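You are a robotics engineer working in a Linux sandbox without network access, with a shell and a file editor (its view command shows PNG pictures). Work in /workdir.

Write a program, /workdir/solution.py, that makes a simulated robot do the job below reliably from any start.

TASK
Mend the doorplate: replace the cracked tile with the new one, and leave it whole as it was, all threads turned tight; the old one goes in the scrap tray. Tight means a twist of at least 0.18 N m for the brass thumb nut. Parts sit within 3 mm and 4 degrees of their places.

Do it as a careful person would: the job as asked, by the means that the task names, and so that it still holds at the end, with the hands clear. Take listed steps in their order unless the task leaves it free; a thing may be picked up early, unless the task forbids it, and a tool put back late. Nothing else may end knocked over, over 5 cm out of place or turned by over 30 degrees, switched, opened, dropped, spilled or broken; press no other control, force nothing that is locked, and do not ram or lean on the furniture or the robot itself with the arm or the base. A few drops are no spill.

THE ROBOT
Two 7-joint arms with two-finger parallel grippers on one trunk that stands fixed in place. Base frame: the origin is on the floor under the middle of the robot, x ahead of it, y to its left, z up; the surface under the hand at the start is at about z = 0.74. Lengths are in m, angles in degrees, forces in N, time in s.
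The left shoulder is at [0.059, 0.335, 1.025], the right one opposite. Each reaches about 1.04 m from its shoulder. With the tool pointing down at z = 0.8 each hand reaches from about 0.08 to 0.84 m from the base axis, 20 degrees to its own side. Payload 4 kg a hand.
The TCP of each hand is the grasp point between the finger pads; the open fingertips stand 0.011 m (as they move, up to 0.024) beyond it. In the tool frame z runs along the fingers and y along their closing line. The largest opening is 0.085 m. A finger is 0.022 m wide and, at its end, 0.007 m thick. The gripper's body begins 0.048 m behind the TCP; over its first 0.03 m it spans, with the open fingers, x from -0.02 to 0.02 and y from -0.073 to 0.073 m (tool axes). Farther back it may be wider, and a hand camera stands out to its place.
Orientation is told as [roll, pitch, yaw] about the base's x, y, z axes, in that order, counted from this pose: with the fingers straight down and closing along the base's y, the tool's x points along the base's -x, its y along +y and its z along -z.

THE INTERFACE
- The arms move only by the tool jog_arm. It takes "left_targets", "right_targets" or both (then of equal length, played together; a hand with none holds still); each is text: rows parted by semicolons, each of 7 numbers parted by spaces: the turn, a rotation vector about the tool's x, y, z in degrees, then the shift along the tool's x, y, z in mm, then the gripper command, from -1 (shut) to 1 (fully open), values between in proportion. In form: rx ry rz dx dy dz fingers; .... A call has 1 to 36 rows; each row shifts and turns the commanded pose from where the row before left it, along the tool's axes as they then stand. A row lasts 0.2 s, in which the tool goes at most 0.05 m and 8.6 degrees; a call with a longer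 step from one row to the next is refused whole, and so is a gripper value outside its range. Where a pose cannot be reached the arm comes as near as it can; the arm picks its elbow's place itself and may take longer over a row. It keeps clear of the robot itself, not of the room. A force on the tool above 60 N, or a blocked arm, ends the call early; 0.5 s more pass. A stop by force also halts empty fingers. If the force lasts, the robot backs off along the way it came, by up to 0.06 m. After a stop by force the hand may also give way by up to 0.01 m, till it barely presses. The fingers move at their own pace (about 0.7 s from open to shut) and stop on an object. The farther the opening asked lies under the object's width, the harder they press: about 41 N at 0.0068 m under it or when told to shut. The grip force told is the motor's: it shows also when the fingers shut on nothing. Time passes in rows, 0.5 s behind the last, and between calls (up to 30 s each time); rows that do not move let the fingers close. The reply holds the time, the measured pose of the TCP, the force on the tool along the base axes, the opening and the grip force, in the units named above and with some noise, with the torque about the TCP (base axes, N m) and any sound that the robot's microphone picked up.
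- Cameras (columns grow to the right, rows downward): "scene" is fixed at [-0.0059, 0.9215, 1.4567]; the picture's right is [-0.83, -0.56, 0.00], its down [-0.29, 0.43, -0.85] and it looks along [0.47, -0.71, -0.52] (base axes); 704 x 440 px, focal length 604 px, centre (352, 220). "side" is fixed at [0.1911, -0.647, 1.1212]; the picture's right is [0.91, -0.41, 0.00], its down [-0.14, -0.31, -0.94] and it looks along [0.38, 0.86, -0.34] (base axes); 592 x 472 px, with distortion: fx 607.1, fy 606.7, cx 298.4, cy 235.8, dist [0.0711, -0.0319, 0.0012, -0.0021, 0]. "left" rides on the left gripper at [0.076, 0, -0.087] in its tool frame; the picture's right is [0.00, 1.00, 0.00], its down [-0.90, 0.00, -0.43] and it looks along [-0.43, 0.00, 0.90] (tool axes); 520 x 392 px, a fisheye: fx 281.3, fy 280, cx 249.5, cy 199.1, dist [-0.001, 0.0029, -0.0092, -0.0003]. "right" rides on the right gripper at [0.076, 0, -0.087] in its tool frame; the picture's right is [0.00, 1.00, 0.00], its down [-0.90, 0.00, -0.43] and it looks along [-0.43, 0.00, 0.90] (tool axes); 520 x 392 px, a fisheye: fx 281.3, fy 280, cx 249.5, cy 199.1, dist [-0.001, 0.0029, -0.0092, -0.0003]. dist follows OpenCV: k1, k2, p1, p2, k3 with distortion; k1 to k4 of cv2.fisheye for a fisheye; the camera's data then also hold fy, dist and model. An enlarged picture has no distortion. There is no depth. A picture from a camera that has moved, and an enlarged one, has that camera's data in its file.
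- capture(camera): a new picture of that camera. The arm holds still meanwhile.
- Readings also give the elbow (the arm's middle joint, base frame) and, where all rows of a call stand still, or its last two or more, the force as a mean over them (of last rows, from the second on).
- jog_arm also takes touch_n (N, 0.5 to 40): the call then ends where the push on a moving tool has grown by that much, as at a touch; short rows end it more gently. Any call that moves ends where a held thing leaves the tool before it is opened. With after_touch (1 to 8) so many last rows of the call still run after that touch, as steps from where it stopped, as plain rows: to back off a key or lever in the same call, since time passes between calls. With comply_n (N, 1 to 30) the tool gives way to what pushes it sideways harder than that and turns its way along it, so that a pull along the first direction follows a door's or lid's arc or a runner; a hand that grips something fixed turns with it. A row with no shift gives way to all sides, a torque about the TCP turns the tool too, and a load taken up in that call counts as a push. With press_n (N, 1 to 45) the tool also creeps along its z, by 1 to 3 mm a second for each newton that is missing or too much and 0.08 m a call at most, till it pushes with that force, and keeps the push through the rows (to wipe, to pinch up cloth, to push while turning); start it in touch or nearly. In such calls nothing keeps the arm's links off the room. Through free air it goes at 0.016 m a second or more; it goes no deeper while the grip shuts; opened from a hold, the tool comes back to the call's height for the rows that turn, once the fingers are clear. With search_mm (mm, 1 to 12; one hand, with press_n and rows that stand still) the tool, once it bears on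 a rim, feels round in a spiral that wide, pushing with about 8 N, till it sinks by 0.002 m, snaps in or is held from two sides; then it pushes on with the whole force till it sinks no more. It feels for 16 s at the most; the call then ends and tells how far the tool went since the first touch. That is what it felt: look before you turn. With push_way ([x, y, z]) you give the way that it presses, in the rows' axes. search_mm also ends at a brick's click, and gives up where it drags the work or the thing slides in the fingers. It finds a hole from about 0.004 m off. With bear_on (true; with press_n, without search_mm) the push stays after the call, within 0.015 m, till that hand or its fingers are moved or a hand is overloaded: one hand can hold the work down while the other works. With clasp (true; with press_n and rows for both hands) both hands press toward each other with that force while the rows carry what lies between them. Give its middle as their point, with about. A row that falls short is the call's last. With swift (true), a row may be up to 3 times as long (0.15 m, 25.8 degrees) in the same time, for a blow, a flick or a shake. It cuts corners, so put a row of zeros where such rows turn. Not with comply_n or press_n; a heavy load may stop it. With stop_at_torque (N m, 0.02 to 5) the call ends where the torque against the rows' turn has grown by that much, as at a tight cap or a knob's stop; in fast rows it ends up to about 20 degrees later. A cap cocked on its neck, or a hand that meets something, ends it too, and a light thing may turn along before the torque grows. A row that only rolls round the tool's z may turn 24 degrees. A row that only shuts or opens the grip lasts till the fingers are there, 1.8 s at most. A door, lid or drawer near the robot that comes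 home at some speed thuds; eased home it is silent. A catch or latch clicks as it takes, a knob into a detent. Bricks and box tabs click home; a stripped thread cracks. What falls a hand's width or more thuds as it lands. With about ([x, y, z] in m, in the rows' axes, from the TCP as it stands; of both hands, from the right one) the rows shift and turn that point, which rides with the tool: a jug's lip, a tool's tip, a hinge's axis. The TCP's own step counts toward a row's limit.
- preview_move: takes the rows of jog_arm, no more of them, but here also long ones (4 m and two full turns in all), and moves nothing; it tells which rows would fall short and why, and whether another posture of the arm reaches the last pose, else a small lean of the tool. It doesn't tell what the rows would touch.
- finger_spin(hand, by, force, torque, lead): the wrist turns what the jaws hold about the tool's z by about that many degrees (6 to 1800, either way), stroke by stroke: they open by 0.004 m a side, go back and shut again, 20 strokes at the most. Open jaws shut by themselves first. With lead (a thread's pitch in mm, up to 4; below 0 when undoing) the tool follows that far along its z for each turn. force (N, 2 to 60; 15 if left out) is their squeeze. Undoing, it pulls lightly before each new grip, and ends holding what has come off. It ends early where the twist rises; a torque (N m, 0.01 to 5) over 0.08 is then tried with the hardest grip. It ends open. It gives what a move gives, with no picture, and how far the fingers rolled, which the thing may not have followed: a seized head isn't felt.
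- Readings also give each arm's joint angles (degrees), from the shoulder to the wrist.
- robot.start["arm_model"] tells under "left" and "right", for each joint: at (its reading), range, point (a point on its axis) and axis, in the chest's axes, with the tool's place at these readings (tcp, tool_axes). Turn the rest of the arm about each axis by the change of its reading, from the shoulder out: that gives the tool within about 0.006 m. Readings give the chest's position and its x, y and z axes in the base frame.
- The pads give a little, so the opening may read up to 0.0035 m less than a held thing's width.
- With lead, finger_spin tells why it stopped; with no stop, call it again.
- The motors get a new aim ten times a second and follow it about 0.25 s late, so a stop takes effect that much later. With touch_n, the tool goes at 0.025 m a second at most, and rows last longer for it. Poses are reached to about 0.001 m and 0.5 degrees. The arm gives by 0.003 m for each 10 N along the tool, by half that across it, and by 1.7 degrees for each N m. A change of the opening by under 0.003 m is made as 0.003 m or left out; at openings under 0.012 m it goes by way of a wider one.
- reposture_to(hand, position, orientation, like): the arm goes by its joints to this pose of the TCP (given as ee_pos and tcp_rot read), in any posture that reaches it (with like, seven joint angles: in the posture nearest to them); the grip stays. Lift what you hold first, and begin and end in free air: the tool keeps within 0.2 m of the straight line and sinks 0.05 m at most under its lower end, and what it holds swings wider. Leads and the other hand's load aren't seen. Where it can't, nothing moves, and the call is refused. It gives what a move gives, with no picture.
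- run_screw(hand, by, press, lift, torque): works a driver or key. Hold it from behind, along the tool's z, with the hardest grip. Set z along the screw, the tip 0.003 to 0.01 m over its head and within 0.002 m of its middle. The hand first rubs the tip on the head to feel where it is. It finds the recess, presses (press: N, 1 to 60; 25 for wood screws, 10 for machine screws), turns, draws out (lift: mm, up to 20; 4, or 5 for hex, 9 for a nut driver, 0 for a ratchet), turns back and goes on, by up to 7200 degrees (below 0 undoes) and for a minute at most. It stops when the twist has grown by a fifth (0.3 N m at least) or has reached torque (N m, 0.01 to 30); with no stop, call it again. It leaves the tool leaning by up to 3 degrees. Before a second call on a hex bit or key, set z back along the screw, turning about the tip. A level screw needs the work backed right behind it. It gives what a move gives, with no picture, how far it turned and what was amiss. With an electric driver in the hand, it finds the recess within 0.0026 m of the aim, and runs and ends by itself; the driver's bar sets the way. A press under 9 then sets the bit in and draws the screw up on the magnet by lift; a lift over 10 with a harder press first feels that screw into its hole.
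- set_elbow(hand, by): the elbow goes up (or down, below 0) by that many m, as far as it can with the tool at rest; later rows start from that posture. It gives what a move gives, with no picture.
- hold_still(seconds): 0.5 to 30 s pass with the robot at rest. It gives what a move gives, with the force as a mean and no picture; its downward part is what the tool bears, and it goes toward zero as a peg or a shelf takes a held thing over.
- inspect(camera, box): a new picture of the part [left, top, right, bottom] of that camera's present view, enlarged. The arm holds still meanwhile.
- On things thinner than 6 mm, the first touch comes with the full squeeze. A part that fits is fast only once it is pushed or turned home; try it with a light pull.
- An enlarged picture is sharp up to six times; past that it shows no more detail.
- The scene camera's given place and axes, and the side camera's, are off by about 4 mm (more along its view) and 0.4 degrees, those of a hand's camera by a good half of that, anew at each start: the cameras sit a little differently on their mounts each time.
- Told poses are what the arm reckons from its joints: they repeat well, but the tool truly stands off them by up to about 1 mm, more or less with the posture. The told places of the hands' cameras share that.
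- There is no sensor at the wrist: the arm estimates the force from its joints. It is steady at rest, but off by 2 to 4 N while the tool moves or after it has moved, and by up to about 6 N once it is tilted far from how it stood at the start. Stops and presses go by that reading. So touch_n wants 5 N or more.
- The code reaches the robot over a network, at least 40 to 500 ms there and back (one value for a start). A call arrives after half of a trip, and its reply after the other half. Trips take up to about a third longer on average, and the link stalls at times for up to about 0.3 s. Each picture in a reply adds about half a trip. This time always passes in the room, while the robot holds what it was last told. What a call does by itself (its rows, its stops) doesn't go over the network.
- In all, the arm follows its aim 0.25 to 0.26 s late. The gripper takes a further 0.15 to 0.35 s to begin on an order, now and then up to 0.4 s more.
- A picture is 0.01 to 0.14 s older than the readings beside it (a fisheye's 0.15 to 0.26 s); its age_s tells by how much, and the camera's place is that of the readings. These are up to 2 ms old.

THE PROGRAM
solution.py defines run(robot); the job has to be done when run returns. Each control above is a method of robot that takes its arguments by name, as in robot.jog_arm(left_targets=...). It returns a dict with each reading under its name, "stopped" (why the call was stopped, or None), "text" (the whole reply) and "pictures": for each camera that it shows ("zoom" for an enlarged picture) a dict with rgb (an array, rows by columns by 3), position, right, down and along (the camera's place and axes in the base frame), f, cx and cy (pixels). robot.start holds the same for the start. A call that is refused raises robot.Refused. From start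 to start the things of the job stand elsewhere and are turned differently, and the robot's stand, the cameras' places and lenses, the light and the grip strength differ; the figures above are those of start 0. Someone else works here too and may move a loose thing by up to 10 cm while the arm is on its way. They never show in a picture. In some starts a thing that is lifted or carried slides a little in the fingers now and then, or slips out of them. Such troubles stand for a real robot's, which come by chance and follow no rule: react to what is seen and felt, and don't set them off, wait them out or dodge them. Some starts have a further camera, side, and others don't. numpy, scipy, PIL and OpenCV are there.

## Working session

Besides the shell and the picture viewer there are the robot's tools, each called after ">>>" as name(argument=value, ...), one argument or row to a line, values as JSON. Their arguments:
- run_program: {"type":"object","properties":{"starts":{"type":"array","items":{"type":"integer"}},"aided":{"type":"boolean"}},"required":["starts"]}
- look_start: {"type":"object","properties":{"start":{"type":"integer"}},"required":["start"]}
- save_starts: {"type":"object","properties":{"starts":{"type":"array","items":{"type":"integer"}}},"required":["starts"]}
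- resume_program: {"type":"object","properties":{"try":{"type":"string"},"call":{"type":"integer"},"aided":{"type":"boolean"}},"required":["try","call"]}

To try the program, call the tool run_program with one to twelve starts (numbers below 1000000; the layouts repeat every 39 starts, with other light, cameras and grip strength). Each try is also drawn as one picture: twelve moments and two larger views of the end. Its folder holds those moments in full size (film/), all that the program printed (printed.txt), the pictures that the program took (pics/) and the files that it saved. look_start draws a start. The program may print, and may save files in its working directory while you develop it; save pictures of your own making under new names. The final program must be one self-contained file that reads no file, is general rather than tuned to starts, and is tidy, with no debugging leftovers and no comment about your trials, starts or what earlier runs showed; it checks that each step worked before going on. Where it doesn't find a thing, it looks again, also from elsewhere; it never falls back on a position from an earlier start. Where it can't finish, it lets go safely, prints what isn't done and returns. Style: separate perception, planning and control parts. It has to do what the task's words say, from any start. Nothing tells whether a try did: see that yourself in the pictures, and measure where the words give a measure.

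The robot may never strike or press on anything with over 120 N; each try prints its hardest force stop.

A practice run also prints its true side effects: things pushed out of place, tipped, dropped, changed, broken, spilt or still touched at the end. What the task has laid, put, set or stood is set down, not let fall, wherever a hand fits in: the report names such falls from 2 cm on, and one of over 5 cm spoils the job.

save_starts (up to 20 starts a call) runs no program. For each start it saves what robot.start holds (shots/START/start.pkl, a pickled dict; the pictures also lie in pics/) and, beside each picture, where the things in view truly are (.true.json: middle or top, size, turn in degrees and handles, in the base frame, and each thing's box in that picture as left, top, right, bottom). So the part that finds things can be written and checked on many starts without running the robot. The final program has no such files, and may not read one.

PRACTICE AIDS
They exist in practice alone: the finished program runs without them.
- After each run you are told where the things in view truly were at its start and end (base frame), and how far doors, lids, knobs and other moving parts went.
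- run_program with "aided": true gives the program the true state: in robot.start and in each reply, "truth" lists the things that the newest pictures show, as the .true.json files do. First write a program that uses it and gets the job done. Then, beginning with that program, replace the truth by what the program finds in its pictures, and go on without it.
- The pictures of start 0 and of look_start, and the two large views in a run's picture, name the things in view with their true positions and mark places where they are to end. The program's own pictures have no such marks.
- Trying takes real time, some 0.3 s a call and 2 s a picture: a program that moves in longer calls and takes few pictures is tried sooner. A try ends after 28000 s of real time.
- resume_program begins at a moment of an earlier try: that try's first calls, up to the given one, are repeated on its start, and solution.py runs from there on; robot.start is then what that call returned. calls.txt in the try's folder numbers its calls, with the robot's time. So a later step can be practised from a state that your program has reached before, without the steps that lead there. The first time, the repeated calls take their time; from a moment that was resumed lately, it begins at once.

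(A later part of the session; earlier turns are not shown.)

```bash
cd /workdir && ls && wc -l src/*.py && cat build.sh && cat src/00_head.py src/10*.py
```

```text
build.sh
dev
list.txt
mont.py
pics
runs
shots
solution.py
src
src_016
src_017
src_020
start0
tools_list.py
tools_list2.py
  122 src/00_head.py
  181 src/10_parts.py
  392 src/20_perception.py
  209 src/30_planning.py
  273 src/40_control.py
  607 src/50_job.py
 1784 total
#!/bin/bash
# build.sh [final | stress SEED MOST CHANCE TILTED]: joins the parts; without "final" the development logging is added
cd /workdir; cat src/[0-9]*.py > dev/sol.py
if [ "$1" = final ]; then cp dev/sol.py solution.py; else cat dev/sol.py dev/debug.py > solution.py; fi
if [ "$1" = stress ]; then cat dev/stress.py >> solution.py; echo "SEED, MOST, CHANCE, TILTED = $2, $3, $4, $5" >> solution.py; fi
python3 -c "import ast;ast.parse(open('solution.py').read())"
"""Mend the doorplate: swap its cracked tile for the new one and screw it together again.

The file has five parts: geometry, the shapes of the parts, perception, planning and control,
followed by the job itself. Lengths are in metres and angles in degrees unless a name says
otherwise. A pose is a 4 x 4 matrix in the base frame.
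"""
import copy
from contextlib import suppress
from dataclasses import dataclass, replace
from functools import cache, partial
from itertools import product

import cv2
import numpy as np
from scipy import fft, ndimage
from scipy.spatial.transform import Rotation

MM = 0.001


class Trouble(Exception):
    """A step cannot be finished."""


class Mishap(Trouble):
    """A move has gone wrong, but is worth another try."""


class Slipped(Mishap):
    """The part is not in the fingers; `pose` tells where it left them, if it was in them."""

    def __init__(self, message, pose=None):
        super().__init__(message)
        self.pose = pose


class Blocked(Mishap):
    """The hand met something, or could not get where it was sent."""


# ======================================================================================
# Geometry
# ======================================================================================

def rotation(vector):
    return cv2.Rodrigues(np.radians(vector, dtype=float))[0]


def pose_at(position=(0, 0, 0), yaw=0.0, tilt=(0, 0)):
    """The pose that is turned by `yaw` about z, then tilted by a level rotation vector."""
    pose = np.eye(4)
    pose[:3, :3] = rotation((*tilt, 0)) @ rotation((0, 0, yaw))
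    pose[:3, 3] = position
    return pose


def tilt_of(pose):
    axis = np.array([-pose[1, 2], pose[0, 2]])
    size = np.linalg.norm(axis)
    return axis / max(size, 1e-9) * np.degrees(np.arctan2(size, pose[2, 2]))


def yaw_of(pose):
    level = pose_at(tilt=-tilt_of(pose)) @ pose
    return bearing(level[:2, 0])


def bearing(vector):
    return np.degrees(np.arctan2(vector[1], vector[0]))


def heading(angle):
    return np.array([np.cos(np.radians(angle)), np.sin(np.radians(angle))])


def nearest(angle, to, period=360):
    """The angle plus the whole number of periods that brings it nearest to `to`."""
    return angle + period * round((to - angle) / period)


def moved(pose, shift, turn=(0, 0, 0)):
    """The pose shifted along the base axes and turned about its own origin."""
    result = pose.copy()
    result[:3, :3] = rotation(turn) @ pose[:3, :3]
    result[:3, 3] += shift
    return result


def raised(pose, height):
    return moved(pose, (0, 0, height))


def transform(pose, points):
    return np.asarray(points) @ pose[:3, :3].T + pose[:3, 3]


def gap(a, b):
    """The level distance between two poses."""
    return np.linalg.norm(a[:2, 3] - b[:2, 3])


def angle_between(a, b):
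    return np.degrees(np.arccos(np.clip((np.sum(a[:3, :3] * b[:3, :3]) - 1) / 2, -1, 1)))


def differs(a, b, distance=8 * MM, angle=8):
    return np.linalg.norm(a[:3, 3] - b[:3, 3]) > distance or angle_between(a, b) > angle


def leans(pose):
    return pose[2, 2] < np.cos(np.radians(20))


def fallen(pose):
    """Whether a part in this pose lies on its side or its back."""
    return pose[2, 2] < 0.6


def box(xs, ys, zs):
    return np.array([(x, y, z) for x in xs for y in ys for z in zs])


# ======================================================================================
# Shapes. A part's origin is under its middle, with x along the plate and y up the digits.
# A hand's origin is its TCP, with z up the fingers, y across them and the camera towards -x.
# ======================================================================================

BRIGHT = np.array([1, 1, 1]) / 3        # weights of red, green and blue by which a part
WARM = np.array([1, 0, -1]) / 1.5       # stands out from what lies around it
RED = np.array([1, -1, 0]) / 1.5
EITHER = np.zeros(3)                    # for edges that may be of any contrast

TABLE_Z = 0.74
BACK_TOP = 16 * MM                      # heights over the plate's underside
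STUD_TOP = 44 * MM
POCKETS_X = (-49 * MM, 0, 49 * MM)
STUDS_X = (-91 * MM, 91 * MM)
BARS_X = (-24.5 * MM, 24.5 * MM)        # of the frame, between its windows
BAR_WIDTH = 11 * MM
THREAD_PITCH = 1 * MM
THREAD_TURNS = 6
NUT_FLATS = 45                          # the pads lie well on the knurl at every such turn
TRAY_FLOOR = 4 * MM


@dataclass(eq=False)
class Outline:
    """The upright wall of a polygon: points along it, and normals that point out of the material."""
    points: np.ndarray
    normals: np.ndarray
    bottom: float
    top: float
    colour: np.ndarray
    taper: float            # how far its foot stands back from its top
    edges: tuple            # which of its edges show
    slack: float            # how exactly it follows the part


@dataclass(eq=False)
class Part:
    name: str
    size: tuple             # length, width, height
    symmetry: int           # the turn that leaves its look unchanged; 0 for a round part
    outlines: list          # the outlines by which it is measured
    rough: list = None      # those by which it is found, where they differ
    tumbled: list = None    # those by which it is measured on its side or its back
    held: list = None       # and those by which it is measured between the fingers
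    seat: float = 0.0       # how high over the plate's underside it belongs
    tips: float = 0.0       # how high over its underside the fingertips hold it; 0 if it is never lifted
    aside: tuple = (0, 0)   # how far along the hand's axes it is held off to bare its seat

    @property
    def middle(self):
        return np.array([0, 0, self.size[2] / 2])

    def seat_at(self, x):
        return pose_at((x, 0, self.seat))

    def hull(self, pose, margin=0.0):
        x, y, z = np.array(self.size) / 2 + margin
        return transform(pose, box((-x, x), (-y, y), (-z, z)) + self.middle)

    def depth(self, pose, points):
        """How far the deepest of the points lies inside it."""
        inside = np.array(self.size) / 2 - np.abs((points - pose[:3, 3]) @ pose[:3, :3] - self.middle)
        return inside.min(1).max()

    def extent(self, direction):
        """Its size along one of its own directions."""
        x, y, z = np.abs(direction) * self.size
        return (x + y if self.symmetry else np.hypot(x, y)) + z

    def lowest(self, pose):
        return transform(pose, self.middle)[2] - self.extent(pose[2, :3]) / 2

    def tipped(self, pose, tilt):
        """The pose turned about the part's middle by a level rotation vector."""
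        return moved(pose @ pose_at(self.middle), 0, (*tilt, 0)) @ pose_at(-self.middle)

    def rest(self, pose):
        """Its pose when it lies on the origin with the same side up as in the given pose."""
        over = nearest(0, np.degrees(np.arccos(np.clip(pose[2, 2], -1, 1))), 90)
        spin = bearing(pose[2, :2]) * (over == 90)
        turn = pose_at(tilt=(0, -over)) @ pose_at(yaw=-nearest(0, spin, 90) if self.symmetry else -spin)
        return pose_at((0, 0, self.extent(turn[2, :3]) / 2)) @ turn @ pose_at(-self.middle)

    def footing(self, pose):
        """The frame under the part's middle on whatever it lies on."""
        return pose @ np.linalg.inv(self.rest(pose))

    def levelled(self, pose, z):
        """Its pose when it lies flat at height z, with the same side up."""
        footing = self.footing(pose)
        return pose_at([*footing[:2, 3], z], yaw_of(footing)) @ self.rest(pose)


def outline(corners_mm, bottom_mm, top_mm, colour, step_mm=2.0, taper_mm=0.0, edges=('rim', 'foot'), slack_mm=0.1):
    """Samples a polygon whose corners run anticlockwise round material, or clockwise round a hole."""
    corners = np.array(corners_mm, float)
    points, normals = [], []
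    for start, end in zip(corners, np.roll(corners, -1, axis=0)):
        length = np.linalg.norm(end - start)
        count = max(1, round(length / step_mm))
        for share in (np.arange(count) + 0.5) / count:
            points.append(start + share * (end - start))
            normals.append(np.array([end[1] - start[1], start[0] - end[0]]) / length)
    return Outline(np.array(points) * MM, np.array(normals), bottom_mm * MM, top_mm * MM, colour,
                   taper_mm * MM, edges, slack_mm * MM)


def rectangle(length, width, x=0.0):
    return [(x + length / 2 * a, width / 2 * b) for a, b in ((1, -1), (1, 1), (-1, 1), (-1, -1))]


def circle(diameter, x=0.0, count=48):
    return [(x, 0) + diameter / 2 / np.cos(np.pi / count) * heading(360 * k / count) for k in range(count)]


def frame_edges(seat_mm):
    walls = (seat_mm + 0.4, seat_mm + 8, WARM, 3)
    windows = [outline(rectangle(38, 42, x / MM)[::-1], *walls, edges=('rim',)) for x in POCKETS_X]
    return [outline(rectangle(214, 58), *walls), *windows]


ZIGZAG = [(144.9, -48), (128.9, -32), (149.9, -16), (131.3, 0), (149.6, 16), (130.8, 32), (147.2, 48)]
SEVEN = [(-8.2, -16.6), (-2.4, -16.6), (10.5, 14.6), (10.5, 16.5), (-10.65, 16.5), (-10.65, 7.15),
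         (-8.6, 7.15), (-7.5, 11.05), (5.5, 11.05)]

BACK_EDGE = outline(ZIGZAG + [(-x, -y) for x, y in ZIGZAG], 0, 16, -BRIGHT, 3)
SPACER_EDGES = [outline(circle(18, x / MM), 25, 25, WARM) for x in STUDS_X]
DIGIT_EDGE = outline(SEVEN, 13, 13, -WARM, 1)
NUT_FACE = [outline(circle(24.1), 15, 15, EITHER), outline(circle(6.4, count=24), 15, 15, EITHER)]
NUT_KNURL = outline(circle(25.3), 5.2, 14.4, EITHER, slack_mm=0.2)
NUT_BODY = [replace(NUT_KNURL, colour=WARM, edges=('rim', 'foot', 'sides')),
            outline(circle(16), 0, 2.9, EITHER, edges=('foot', 'sides')),
            NUT_FACE[1], outline(circle(6.4, count=24), 0, 0, EITHER)]
TILE_EDGE = outline(rectangle(44.2, 50.2), 0.7, 12.3, BRIGHT)
TILE_BODY = [outline(rectangle(44.2, 50.2), 0.3, 12.7, BRIGHT, edges=('rim', 'foot', 'sides'), slack_mm=0.2)]

PLATE = Part('doorplate', (0.3, 0.096, BACK_TOP), 180, [BACK_EDGE, *frame_edges(25)])
BARE_PLATE = replace(PLATE, outlines=[BACK_EDGE, *SPACER_EDGES])
STUD = Part('stud', (0.008, 0.008, STUD_TOP), 0, [outline(circle(4, count=24), 44, 44, EITHER)])
FRAME = Part('tile frame', (0.214, 0.058, 0.008), 180, frame_edges(0), seat=25 * MM, tips=1.5 * MM, aside=(0, 0.045))
NEW_TILE = Part('new tile', (0.044, 0.05, 0.013), 360, [DIGIT_EDGE, TILE_EDGE],
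                tumbled=TILE_BODY, seat=12 * MM, tips=6 * MM)
OLD_TILE = replace(NEW_TILE, name='cracked tile')
OTHER_TILE = replace(NEW_TILE, name='sound tile', tips=0)
DIGIT = replace(NEW_TILE, name='digit', outlines=[DIGIT_EDGE])
NUT = Part('thumb nut', (0.025, 0.025, 0.015), 0, [*NUT_FACE, NUT_KNURL], [outline(circle(25.5), 5, 14, WARM)],
           NUT_BODY, NUT_FACE, seat=33 * MM, tips=6 * MM, aside=(0.02, 0))
TRAY = Part('scrap tray', (0.12, 0.11, 0.024), 180,
            [outline(rectangle(120, 110), 1, 24, RED, 4, taper_mm=2.5, slack_mm=0.8)])

FINGER_WIDTH = 22 * MM
FULL_OPENING = 85 * MM


def finger_reach(opening):
    """How far the fingertips stand beyond the TCP; they swing on links as they shut."""
    return np.sqrt(0.0575 ** 2 - (0.037 - (FULL_OPENING - opening) / 2) ** 2) - 0.033


def gripper_solids(pose, opening):
    """Convex solids that cover the gripper as its own camera sees it."""
    solids = [box((-0.024, 0.024), (-0.075, 0.075), (0.046, 0.08))]
    for side in (-1, 1):
        inner, tip = side * (opening / 2 - 0.0005), -finger_reach(opening) - 0.001
        solids.append(box((-0.012, 0.012), (inner, inner + side * 0.016), (tip, tip + 0.04)))
        solids.append(np.vstack([box((-0.015, 0.015), (inner, inner + side * 0.03), (tip + 0.04,)),
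                                 box((-0.021, 0.021), (side * 0.012, side * 0.08), (0.05,))]))
    return [transform(pose, solid) for solid in solids]


@cache
def gripper_points(opening):
    """The corners of the fingers, the body, the camera and the wrist: what could run into something."""
    fingers = [box((-0.011, 0, 0.011), np.outer((-1, 1), (opening / 2, opening / 2 + thickness)).ravel(),
                   (up - finger_reach(opening),)) for up, thickness in ((0, 0.007), (0.02, 0.012))]
    return np.vstack([*fingers, box((-0.02, 0.02), (-0.073, -0.035, 0, 0.035, 0.073), (0.048,)),
                      box((-0.1, -0.06), (-0.025, 0, 0.025), (0.07, 0.11)),
                      box((-0.045, 0.045), (-0.045, 0, 0.045), (0.11, 0.17, 0.23))])
```

```bash
cd /workdir && cat src/20*.py
```

```text
# ======================================================================================
# Perception
# ======================================================================================

class Camera:
    """A lens, the pose that the robot tells for it, and how it truly sits relative to that pose."""

    def __init__(self, picture, mount=np.eye(4)):
        self.picture = picture
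        self.told = np.eye(4)
        self.told[:3] = np.column_stack([picture[key] for key in ('right', 'down', 'along', 'position')])
        self.mount = mount

    @property
    def eye(self):
        return (self.told @ self.mount)[:3, 3]

    def mounted(self, mount):
        other = copy.copy(self)
        other.mount = mount
        return other

    def project(self, points):
        """Pixel coordinates of points; those that the lens cannot see land far outside the picture."""
        pose = self.told @ self.mount
        x, y, z = np.moveaxis((points - pose[:3, 3]) @ pose[:3, :3], -1, 0)
        lens, dist = self.picture.get('model'), self.picture.get('dist')
        if lens == 'fisheye':
            radius = np.maximum(np.hypot(x, y), 1e-9)
            angle = np.arctan2(radius, z)
            scale = angle * np.polyval([*dist[::-1], 1], np.minimum(angle, 1.2) ** 2) / radius
            a, b = x * scale, y * scale
        else:
            a, b = x / np.maximum(z, 0.01), y / np.maximum(z, 0.01)
            if dist is not None:
                k1, k2, p1, p2, k3 = dist
                square = np.minimum(a * a + b * b, 0.8)
                scale = np.polyval([k3, k2, k1, 1], square)
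                a, b = (a * scale + 2 * p1 * a * b + p2 * (square + 2 * a * a),
                        b * scale + 2 * p2 * a * b + p1 * (square + 2 * b * b))
        f = self.picture['f']
        pixels = np.stack([f * a + self.picture['cx'], self.picture.get('fy', f) * b + self.picture['cy']], -1)
        return np.clip(pixels, -20000, 20000)

    def pixel_size(self, point):
        return np.linalg.norm(point - self.eye) / self.picture['f']

    def box_around(self, points):
        """The part of the picture that holds the points: left, top, right, bottom."""
        pixels = self.project(points)
        size = np.array(self.picture['rgb'].shape[1::-1])
        low, high = np.clip(pixels.min(0), 0, size), np.clip(pixels.max(0), 0, size)
        half = np.maximum((high - low) / 2, 35)
        middle = np.clip((low + high) / 2, half, size - half)
        return [int(value) for value in (*(middle - half), *(middle + half))]


class View(Camera):
    """A picture to measure in. `hidden` lists convex solids that stand in front of the scene."""

    def __init__(self, picture, mount=np.eye(4), hidden=()):
        super().__init__(picture, mount)
        self.rgb = picture['rgb'].astype(np.float32)
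        self.clear = np.zeros(self.rgb.shape[:2], np.uint8)
        self.clear[3:-3, 3:-3] = 1
        for solid in hidden:
            self.hide(solid)

    def hide(self, solid):
        shares = np.linspace(0, 1, 5)[:, None, None, None]
        pixels = self.project((shares * solid + (1 - shares) * solid[:, None]).reshape(-1, 3))
        cv2.fillConvexPoly(self.clear, cv2.convexHull(pixels.astype(np.int32)), 0)

    @staticmethod
    def sample(image, pixels):
        return cv2.remap(image, pixels.astype(np.float32), None, cv2.INTER_LINEAR, borderMode=cv2.BORDER_REPLICATE)

    def sees(self, pixels):
        return self.sample(self.clear, pixels) > 0

    def from_above(self, grid, z):
        """The picture laid out on a level grid at height z, and the cells that it shows."""
        blur = 0.4 * grid.cell / self.pixel_size(np.array([*grid.centre, z]))
        pixels = self.project(np.dstack([grid.xy, np.full(grid.xy.shape[:2], z)]))
        return self.sample(cv2.GaussianBlur(self.rgb, (0, 0), max(blur, 0.3)), pixels), self.sees(pixels)


class Grid:
    """Square cells over a level area; the first index runs along x, the second along y."""

    def __init__(self, centre, reach, cell):
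        self.centre, self.cell = np.array(centre[:2]), cell
        self.count = fft.next_fast_len(int(2 * reach / cell) + 1)
        steps = (np.arange(self.count) - self.count // 2) * cell
        self.xy = self.centre + np.stack(np.meshgrid(steps, steps, indexing='ij'), -1)

    def distance_from(self, part, pose):
        """How far each cell is from the part's footprint."""
        beyond = np.abs((self.xy - pose[:2, 3]) @ pose[:2, :2]) - np.array(part.size[:2]) / 2
        return np.linalg.norm(np.maximum(beyond, 0), axis=-1)


def silhouette_field(view, grid, z, wall):
    """Edge directions, as complex numbers that point into the material, where such a wall would show them.

    A wall that faces the camera ends at its foot, any other at its top.
    """
    to_eye = (view.eye[:2] - grid.xy) @ np.array([1, 1j])
    field = np.zeros(to_eye.shape, np.complex64)
    for height, side in ((wall.top, 1), (wall.bottom, -1)):
        image, seen = view.from_above(grid, z + height)
        dx, dy = np.gradient(cv2.GaussianBlur(image @ wall.colour, (0, 0), 1.0))
        slope = (dx + 1j * dy) * ndimage.binary_erosion(seen, iterations=2)
        field += slope / (np.abs(slope) + 3.0) * (side * (slope * to_eye.conj()).real > 0)
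    return field


def match(view, part, centre, reach, count=3):
    """Rough level poses of the part within `reach` of `centre`, by its edges; the likeliest first."""
    length = max(part.size)
    grid = Grid(centre, reach + length / 2, np.clip(length / 35, 1 * MM, 2.5 * MM))
    walls, groups = part.rough or part.outlines, {}
    for wall in walls:
        groups.setdefault((wall.bottom, wall.top, *wall.colour), []).append(wall)
    spectra = [fft.fft2(silhouette_field(view, grid, centre[2], group[0])) for group in groups.values()]
    best = np.full((grid.count, grid.count), -1.0, np.float32)
    best_yaw = np.zeros_like(best)
    for yaw in np.arange(0, max(part.symmetry, 1), np.degrees(5 * grid.cell / length)):
        turn = np.exp(1j * np.radians(yaw))
        total = 0
        for group, spectrum in zip(groups.values(), spectra):
            points = np.vstack([wall.points for wall in group]) @ np.array([1, 1j]) * turn / grid.cell
            inward = -np.vstack([wall.normals for wall in group]) @ np.array([1, 1j]) * turn
            template = np.zeros(best.shape, np.complex64)
            np.add.at(template, (np.round(points.real).astype(int), np.round(points.imag).astype(int)), inward)
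            total = total + spectrum * fft.fft2(template).conj()
        score = fft.ifft2(total).real / sum(len(wall.points) for wall in walls)
        best_yaw[score > best] = yaw
        best = np.maximum(best, score)
    best[np.linalg.norm(grid.xy - grid.centre, axis=-1) > reach] = -1
    found = []
    for _ in range(count):
        peak = np.unravel_index(np.argmax(best), best.shape)
        if best[peak] > 0.1:
            found.append((best[peak], pose_at([*grid.xy[peak], centre[2]], best_yaw[peak])))
        best[np.linalg.norm(grid.xy - grid.xy[peak], axis=-1) < min(part.size[:2]) / 2] = -1
    return found


@dataclass
class Edges:
    """Points of a part, paired with the edges that a view shows near them."""
    points: np.ndarray      # in the part's frame
    normals: np.ndarray
    pixels: np.ndarray      # where the edge is seen
    across: np.ndarray      # the edge's normal in the picture
    weight: np.ndarray      # 0 where no edge is seen, 1 at a strong one
    fall: np.ndarray        # by what share of its brightness the picture gets darker across the edge
    scale: float            # metres per pixel

    def misfit(self, view, pose):
        return np.sum((view.project(transform(pose, self.points)) - self.pixels) * self.across, 1) * self.scale


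def silhouette(wall, eye):
    """Yields the stretches of a wall that outline it for this eye: points, ways along and ways out of the material."""
    if wall.top == wall.bottom and (eye[2] > wall.top) != (wall.top > 0):
        return
    up = np.array([0, 0, 1])
    points, normals = (np.pad(values, ((0, 0), (0, 1))) for values in (wall.points, wall.normals))
    tangents = np.cross(up, normals)
    facing = np.sum((eye - points) * normals, 1) > 0
    if 'rim' in wall.edges:
        rim = facing != (eye[2] > wall.top)
        yield points[rim] + wall.top * up, tangents[rim], normals[rim] + up
    if 'foot' in wall.edges:
        foot = facing != (eye[2] < wall.bottom)
        yield points[foot] - wall.taper * normals[foot] + wall.bottom * up, tangents[foot], normals[foot] - up
    if 'sides' in wall.edges and abs(eye[2]) < 1.5 * np.linalg.norm(eye[:2]):
        heights = np.arange(wall.bottom + 1 * MM, wall.top - 0.5 * MM, 1 * MM)[:, None]
        for k in np.flatnonzero(facing != np.roll(facing, 1)):
            ways = np.tile([up, (normals[k] + normals[k - 1]) / 2], (len(heights), 1, 1))
            yield (points[k] + points[k - 1]) / 2 + heights * up, ways[:, 0], ways[:, 1]


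def find_edges(view, walls, pose, reach):
    """Looks up to `reach` to both sides of the walls' silhouette for an edge of the right contrast."""
    eye = transform(np.linalg.inv(pose), view.eye)
    stretches = [(*stretch, np.tile(wall.colour, (len(stretch[0]), 1)))
                 for wall in walls for stretch in silhouette(wall, eye)]
    if not stretches:
        raise Trouble('a camera looks at a part from behind')
    points, tangents, normals, colours = map(np.vstack, zip(*stretches))
    pixels, along, outward = (view.project(transform(pose, points + 0.1 * MM * way)) for way in (0, tangents, normals))
    along = (along - pixels) / (np.linalg.norm(along - pixels, axis=1, keepdims=True) + 1e-9)
    across = np.column_stack([-along[:, 1], along[:, 0]])
    across *= np.sign(np.sum(across * (outward - pixels), 1, keepdims=True))

    scale = view.pixel_size(pose[:3, 3])
    span = max(reach / scale, 1.5)
    offsets = np.arange(-np.ceil(span) - 4, np.ceil(span) + 4.1, 0.5)
    lines = pixels[:, None] + offsets[:, None] * across[:, None]
    profile = np.mean([view.sample(view.rgb, lines + k * along[:, None]) for k in (-1.5, -0.5, 0.5, 1.5)], axis=0)
    drop = -2 * ndimage.gaussian_filter1d(profile, 2.0, axis=1, order=1)
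    strength = np.where(colours.any(1)[:, None], np.einsum('nkc,nc->nk', drop, colours),
                        np.linalg.norm(drop, axis=2) / np.sqrt(3))
    left, middle, right = strength[:, :-2], strength[:, 1:-1], strength[:, 2:]
    offsets = offsets[1:-1]
    peaks = (middle >= left) & (middle > right) & (np.abs(offsets) <= span) & view.sees(lines)[:, 1:-1]
    merit = np.where(peaks, middle * (1 - 0.6 * (offsets / span) ** 2), 0)
    at = np.arange(len(points)), np.argmax(merit, 1)
    refined = offsets[at[1]] + 0.25 * (right - left)[at] / np.maximum((2 * middle - left - right)[at], 1e-6)
    weight = np.clip((merit[at] - 1.0) / 4.0, 0, 1)
    shown = view.sees(pixels[:, None])[:, 0]
    refined = np.where(weight > 0, refined, 0)
    fall = np.clip(5 * drop[:, 1:-1][at] @ BRIGHT / (profile[:, 1:-1][at] @ BRIGHT + 10), -1, 1)
    found = points, normals[:, :2], pixels + refined[:, None] * across, across, weight, fall
    return Edges(*(values[shown] for values in found), scale)


@dataclass
class Fit:
    pose: np.ndarray
    support: float          # the share of the edges in view, lengthways and crossways, that the pictures confirm
    mount: np.ndarray


SURE, LIKELY = 0.55, 0.4    # the support that tells a part from other things, and that places a part known to be there


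# How far a guess may be off along, and about, its level x and y and the vertical.
KNOWN = (2 * MM, 2 * MM, 0.7 * MM, 0.15, 0.15, 2)
LYING = (10 * MM, 10 * MM, 1 * MM, 0.3, 0.3, 10)
TUMBLED = (10 * MM, 10 * MM, 1 * MM, 0.3, 0.3, 20)
LOOSE = (10 * MM, 10 * MM, 10 * MM, 15, 15, 15)
HELD = (5 * MM, 2 * MM, 3 * MM, 1, 8, 1)
SEATED = (10 * MM, 10 * MM, 3 * MM, 3, 3, 5)
MOUNT_PLAY = (3 * MM, 3 * MM, 3 * MM, 0.3, 0.3, 0.3)
BLOOM = 0.15 * MM           # how far blur may carry a bright area into a dark one


def fit(views, part, guess, play, reach=4 * MM, calibrate=False):
    """Refines a pose till the part's edges lie on those in the views.

    With `calibrate`, the way that the camera sits on its mount is refined as well.
    """
    spread = np.array([*play, *(MOUNT_PLAY if calibrate else ()), BLOOM])
    walls = (part.tumbled if fallen(guess) else part.held if play is HELD else None) or part.outlines
    slack = max(wall.slack for wall in walls)
    level = pose_at(transform(guess, part.middle), yaw_of(guess))
    local = np.linalg.inv(level) @ guess

    def unpack(state):
        change = state * spread
        pose = level @ moved(np.eye(4), change[:3], change[3:6]) @ local
        if not calibrate:
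            return pose, views
        return pose, [view.mounted(moved(np.eye(4), change[6:9], change[9:12])) for view in views]

    def misfit(state):
        pose, cameras = unpack(state)
        return np.concatenate([edges.misfit(camera, pose) + state[-1] * BLOOM * edges.fall
                               for camera, edges in zip(cameras, pairs)])

    state = np.zeros(len(spread))
    for search in reach * np.array([1, 0.7, 0.45, 0.3, 0.2, 0.2]):
        pose, cameras = unpack(state)
        pairs = [find_edges(camera, walls, pose, max(search, 0.5 * MM + slack)) for camera in cameras]
        strength = np.concatenate([edges.weight for edges in pairs])
        noise = np.concatenate([np.full(len(edges.weight), np.hypot(slack, 0.3 * edges.scale)) for edges in pairs])
        for _ in range(4):
            residual = misfit(state)
            slopes = np.column_stack([misfit(state + 1e-3 * unit) - residual for unit in np.eye(len(state))]) / 1e-3
            weight = strength / (1 + (residual / np.maximum(search / 4, noise)) ** 2) ** 2 / noise ** 2 / 8
            state = state - np.linalg.solve(slopes.T @ (slopes * weight[:, None]) + np.eye(len(state)),
                                            slopes.T @ (weight * residual) + state)
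    confirmed = strength * (np.abs(misfit(state)) < 3 * noise)
    facing = np.vstack([edges.normals for edges in pairs]) ** 2
    too_few = max(8, 0.07 * len(views) * sum(len(wall.points) for wall in walls))
    pose, cameras = unpack(state)
    return Fit(pose, np.sqrt(np.prod(confirmed @ facing / np.maximum(facing.sum(0), too_few))), cameras[0].mount)


def turned_like(part, pose, guess):
    """Of the poses in which the part looks the same, the one that is turned most like the guess."""
    turn = yaw_of(np.linalg.inv(pose) @ guess)
    return pose @ pose_at(yaw=nearest(0, turn, part.symmetry) if part.symmetry else turn)


def laid(view, part, pose, tilt, z):
    """The pose tipped, and slid along the line of sight till the part's lowest point is at height z."""
    pose = part.tipped(pose, tilt)
    sight = view.eye - transform(pose, part.middle)
    return moved(pose, sight * (z - part.lowest(pose)) / sight[2])


def tumbles(view, part, pose):
    """The other ways in which a part may have come to lie where it seems to lie upright."""
    ways = [(35, axis) for axis in range(0, 360, 90)]
    if part.tumbled:
        ways += [(90, axis) for axis in range(0, 360, 90 if part.symmetry else 30)] + [(180, 0)]
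    return [laid(view, part, pose, angle * heading(yaw_of(pose) + axis), pose[2, 3]) for angle, axis in ways]


def has_right_face(view, part, pose):
    """Tells the tiles apart by the brown chip where the cracks meet, and their blank backs from their faces."""
    def warmth(x, y, z, size):
        steps = np.linspace(-size, size, 15)
        pixels = view.project(transform(pose, box(x + steps, y + steps, (z,)) * MM))
        return view.sample(view.rgb, pixels[None]) @ WARM

    if part not in (NEW_TILE, OLD_TILE) or abs(pose[2, 2]) < 0.6:
        return True
    if pose[2, 2] < 0:
        return np.ptp(np.percentile(warmth(0, 0, 0, 17), (3, 60))) < 10
    return (np.median(warmth(0, 0, 13, 2)) - np.median(warmth(-12, -5, 13, 2)) > 10) == (part is OLD_TILE)


def measure(view, part, guess, play=None, reach=15 * MM, least=SURE):
    """The pose of the part within `reach` of the guess, or None if the view does not show it there.

    With no `play` given, a part that can be lifted may have fallen over or come to lie on something. It counts
    as lying level at the guessed height unless another pose fits clearly better.
    """
    def attempt(start, freedom):
        found = fit([view], part, start, freedom)
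        return found if has_right_face(view, part, found.pose) else replace(found, support=0)

    best = attempt(guess, play or LYING)
    if best.support < 0.85:
        footing = part.footing(guess)
        starts = [pose for _, pose in match(view, part, footing[:3, 3], reach, 2)]
        if part.tips and not play:
            starts += [guess] + [fit([view], part, start, TUMBLED, 7 * MM).pose
                                 for start in tumbles(view, part, (*starts, footing)[0])]
            other = max((attempt(start, LOOSE) for start in starts), key=lambda found: found.support)
            level = attempt(laid(view, part, other.pose, -tilt_of(part.footing(other.pose)), footing[2, 3]), LYING)
            others = [level if level.support > other.support - 0.08 else other]
        else:
            others = [attempt(turned_like(part, start, guess), play or LYING) for start in starts]
        best = max((best, *others), key=lambda found: found.support + 0.05 * (found is best))
    return turned_like(part, best.pose, guess) if best.support > least else None


def likeliest(poses):
    """The first of the poses that is upright, since fallen parts are rare and easily mistaken; else the first."""
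    first = None
    for pose in poses:
        if not fallen(pose):
            return pose
        first = pose if first is None else first
    return first


def find_stud(view, guess):
    """The stud's pose by its tip; the guess where the view does not show that."""
    found = fit([view], STUD, guess, (1 * MM, 1 * MM, 0.01 * MM, 0.01, 0.01, 0.01), 1.5 * MM)
    return found.pose if found.support > SURE else guess


def find_seven(views, plate):
    """The plate's pose with y up its digits, and the x of the pocket that holds the seven."""
    choices = [(plate @ pose_at(yaw=turn), x) for turn in (0, 180) for x in POCKETS_X]
    scores = [fit(views, DIGIT, pose @ DIGIT.seat_at(x), KNOWN, 2 * MM).support for pose, x in choices]
    if max(scores) < 1.4 * sorted(scores)[-2]:
        raise Trouble('the digits of the doorplate cannot be read')
    return choices[int(np.argmax(scores))]


def bare_table(view, grid, plate):
    """The cells that show plain table joined to that around the plate, and the cells that the view shows at all.

    Things and the table's rim have sharp edges, which shadows and patches of sun have not.
    """
    image, seen = view.from_above(grid, plate[2, 3])
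    tone = np.log(image + 10)
    fine, coarse = (np.linalg.norm(np.gradient(cv2.GaussianBlur(tone, (0, 0), blur), axis=(0, 1)), axis=0).max(-1)
                    for blur in (0.7, 2.0))
    distance = grid.distance_from(PLATE, plate)
    around = seen & (distance > 0.02) & (distance < 0.08)
    if not around.any():
        return around, around
    grain = 0.004 + 1.3 * np.percentile(fine[seen], 30)
    tint = tone - np.median(tone[around], axis=0)
    plain = seen & (fine - 1.5 * coarse < grain) & (coarse < 0.07)
    plain = ndimage.binary_erosion(plain, iterations=3) & (np.abs(tint @ WARM) < 0.23) & (tint[..., 1] > -0.9)
    regions, _ = ndimage.label(plain)
    joined = np.isin(regions, regions[around & plain])
    seen = ndimage.binary_erosion(seen, iterations=3)
    return ndimage.binary_dilation(joined, iterations=3) & seen, seen
```

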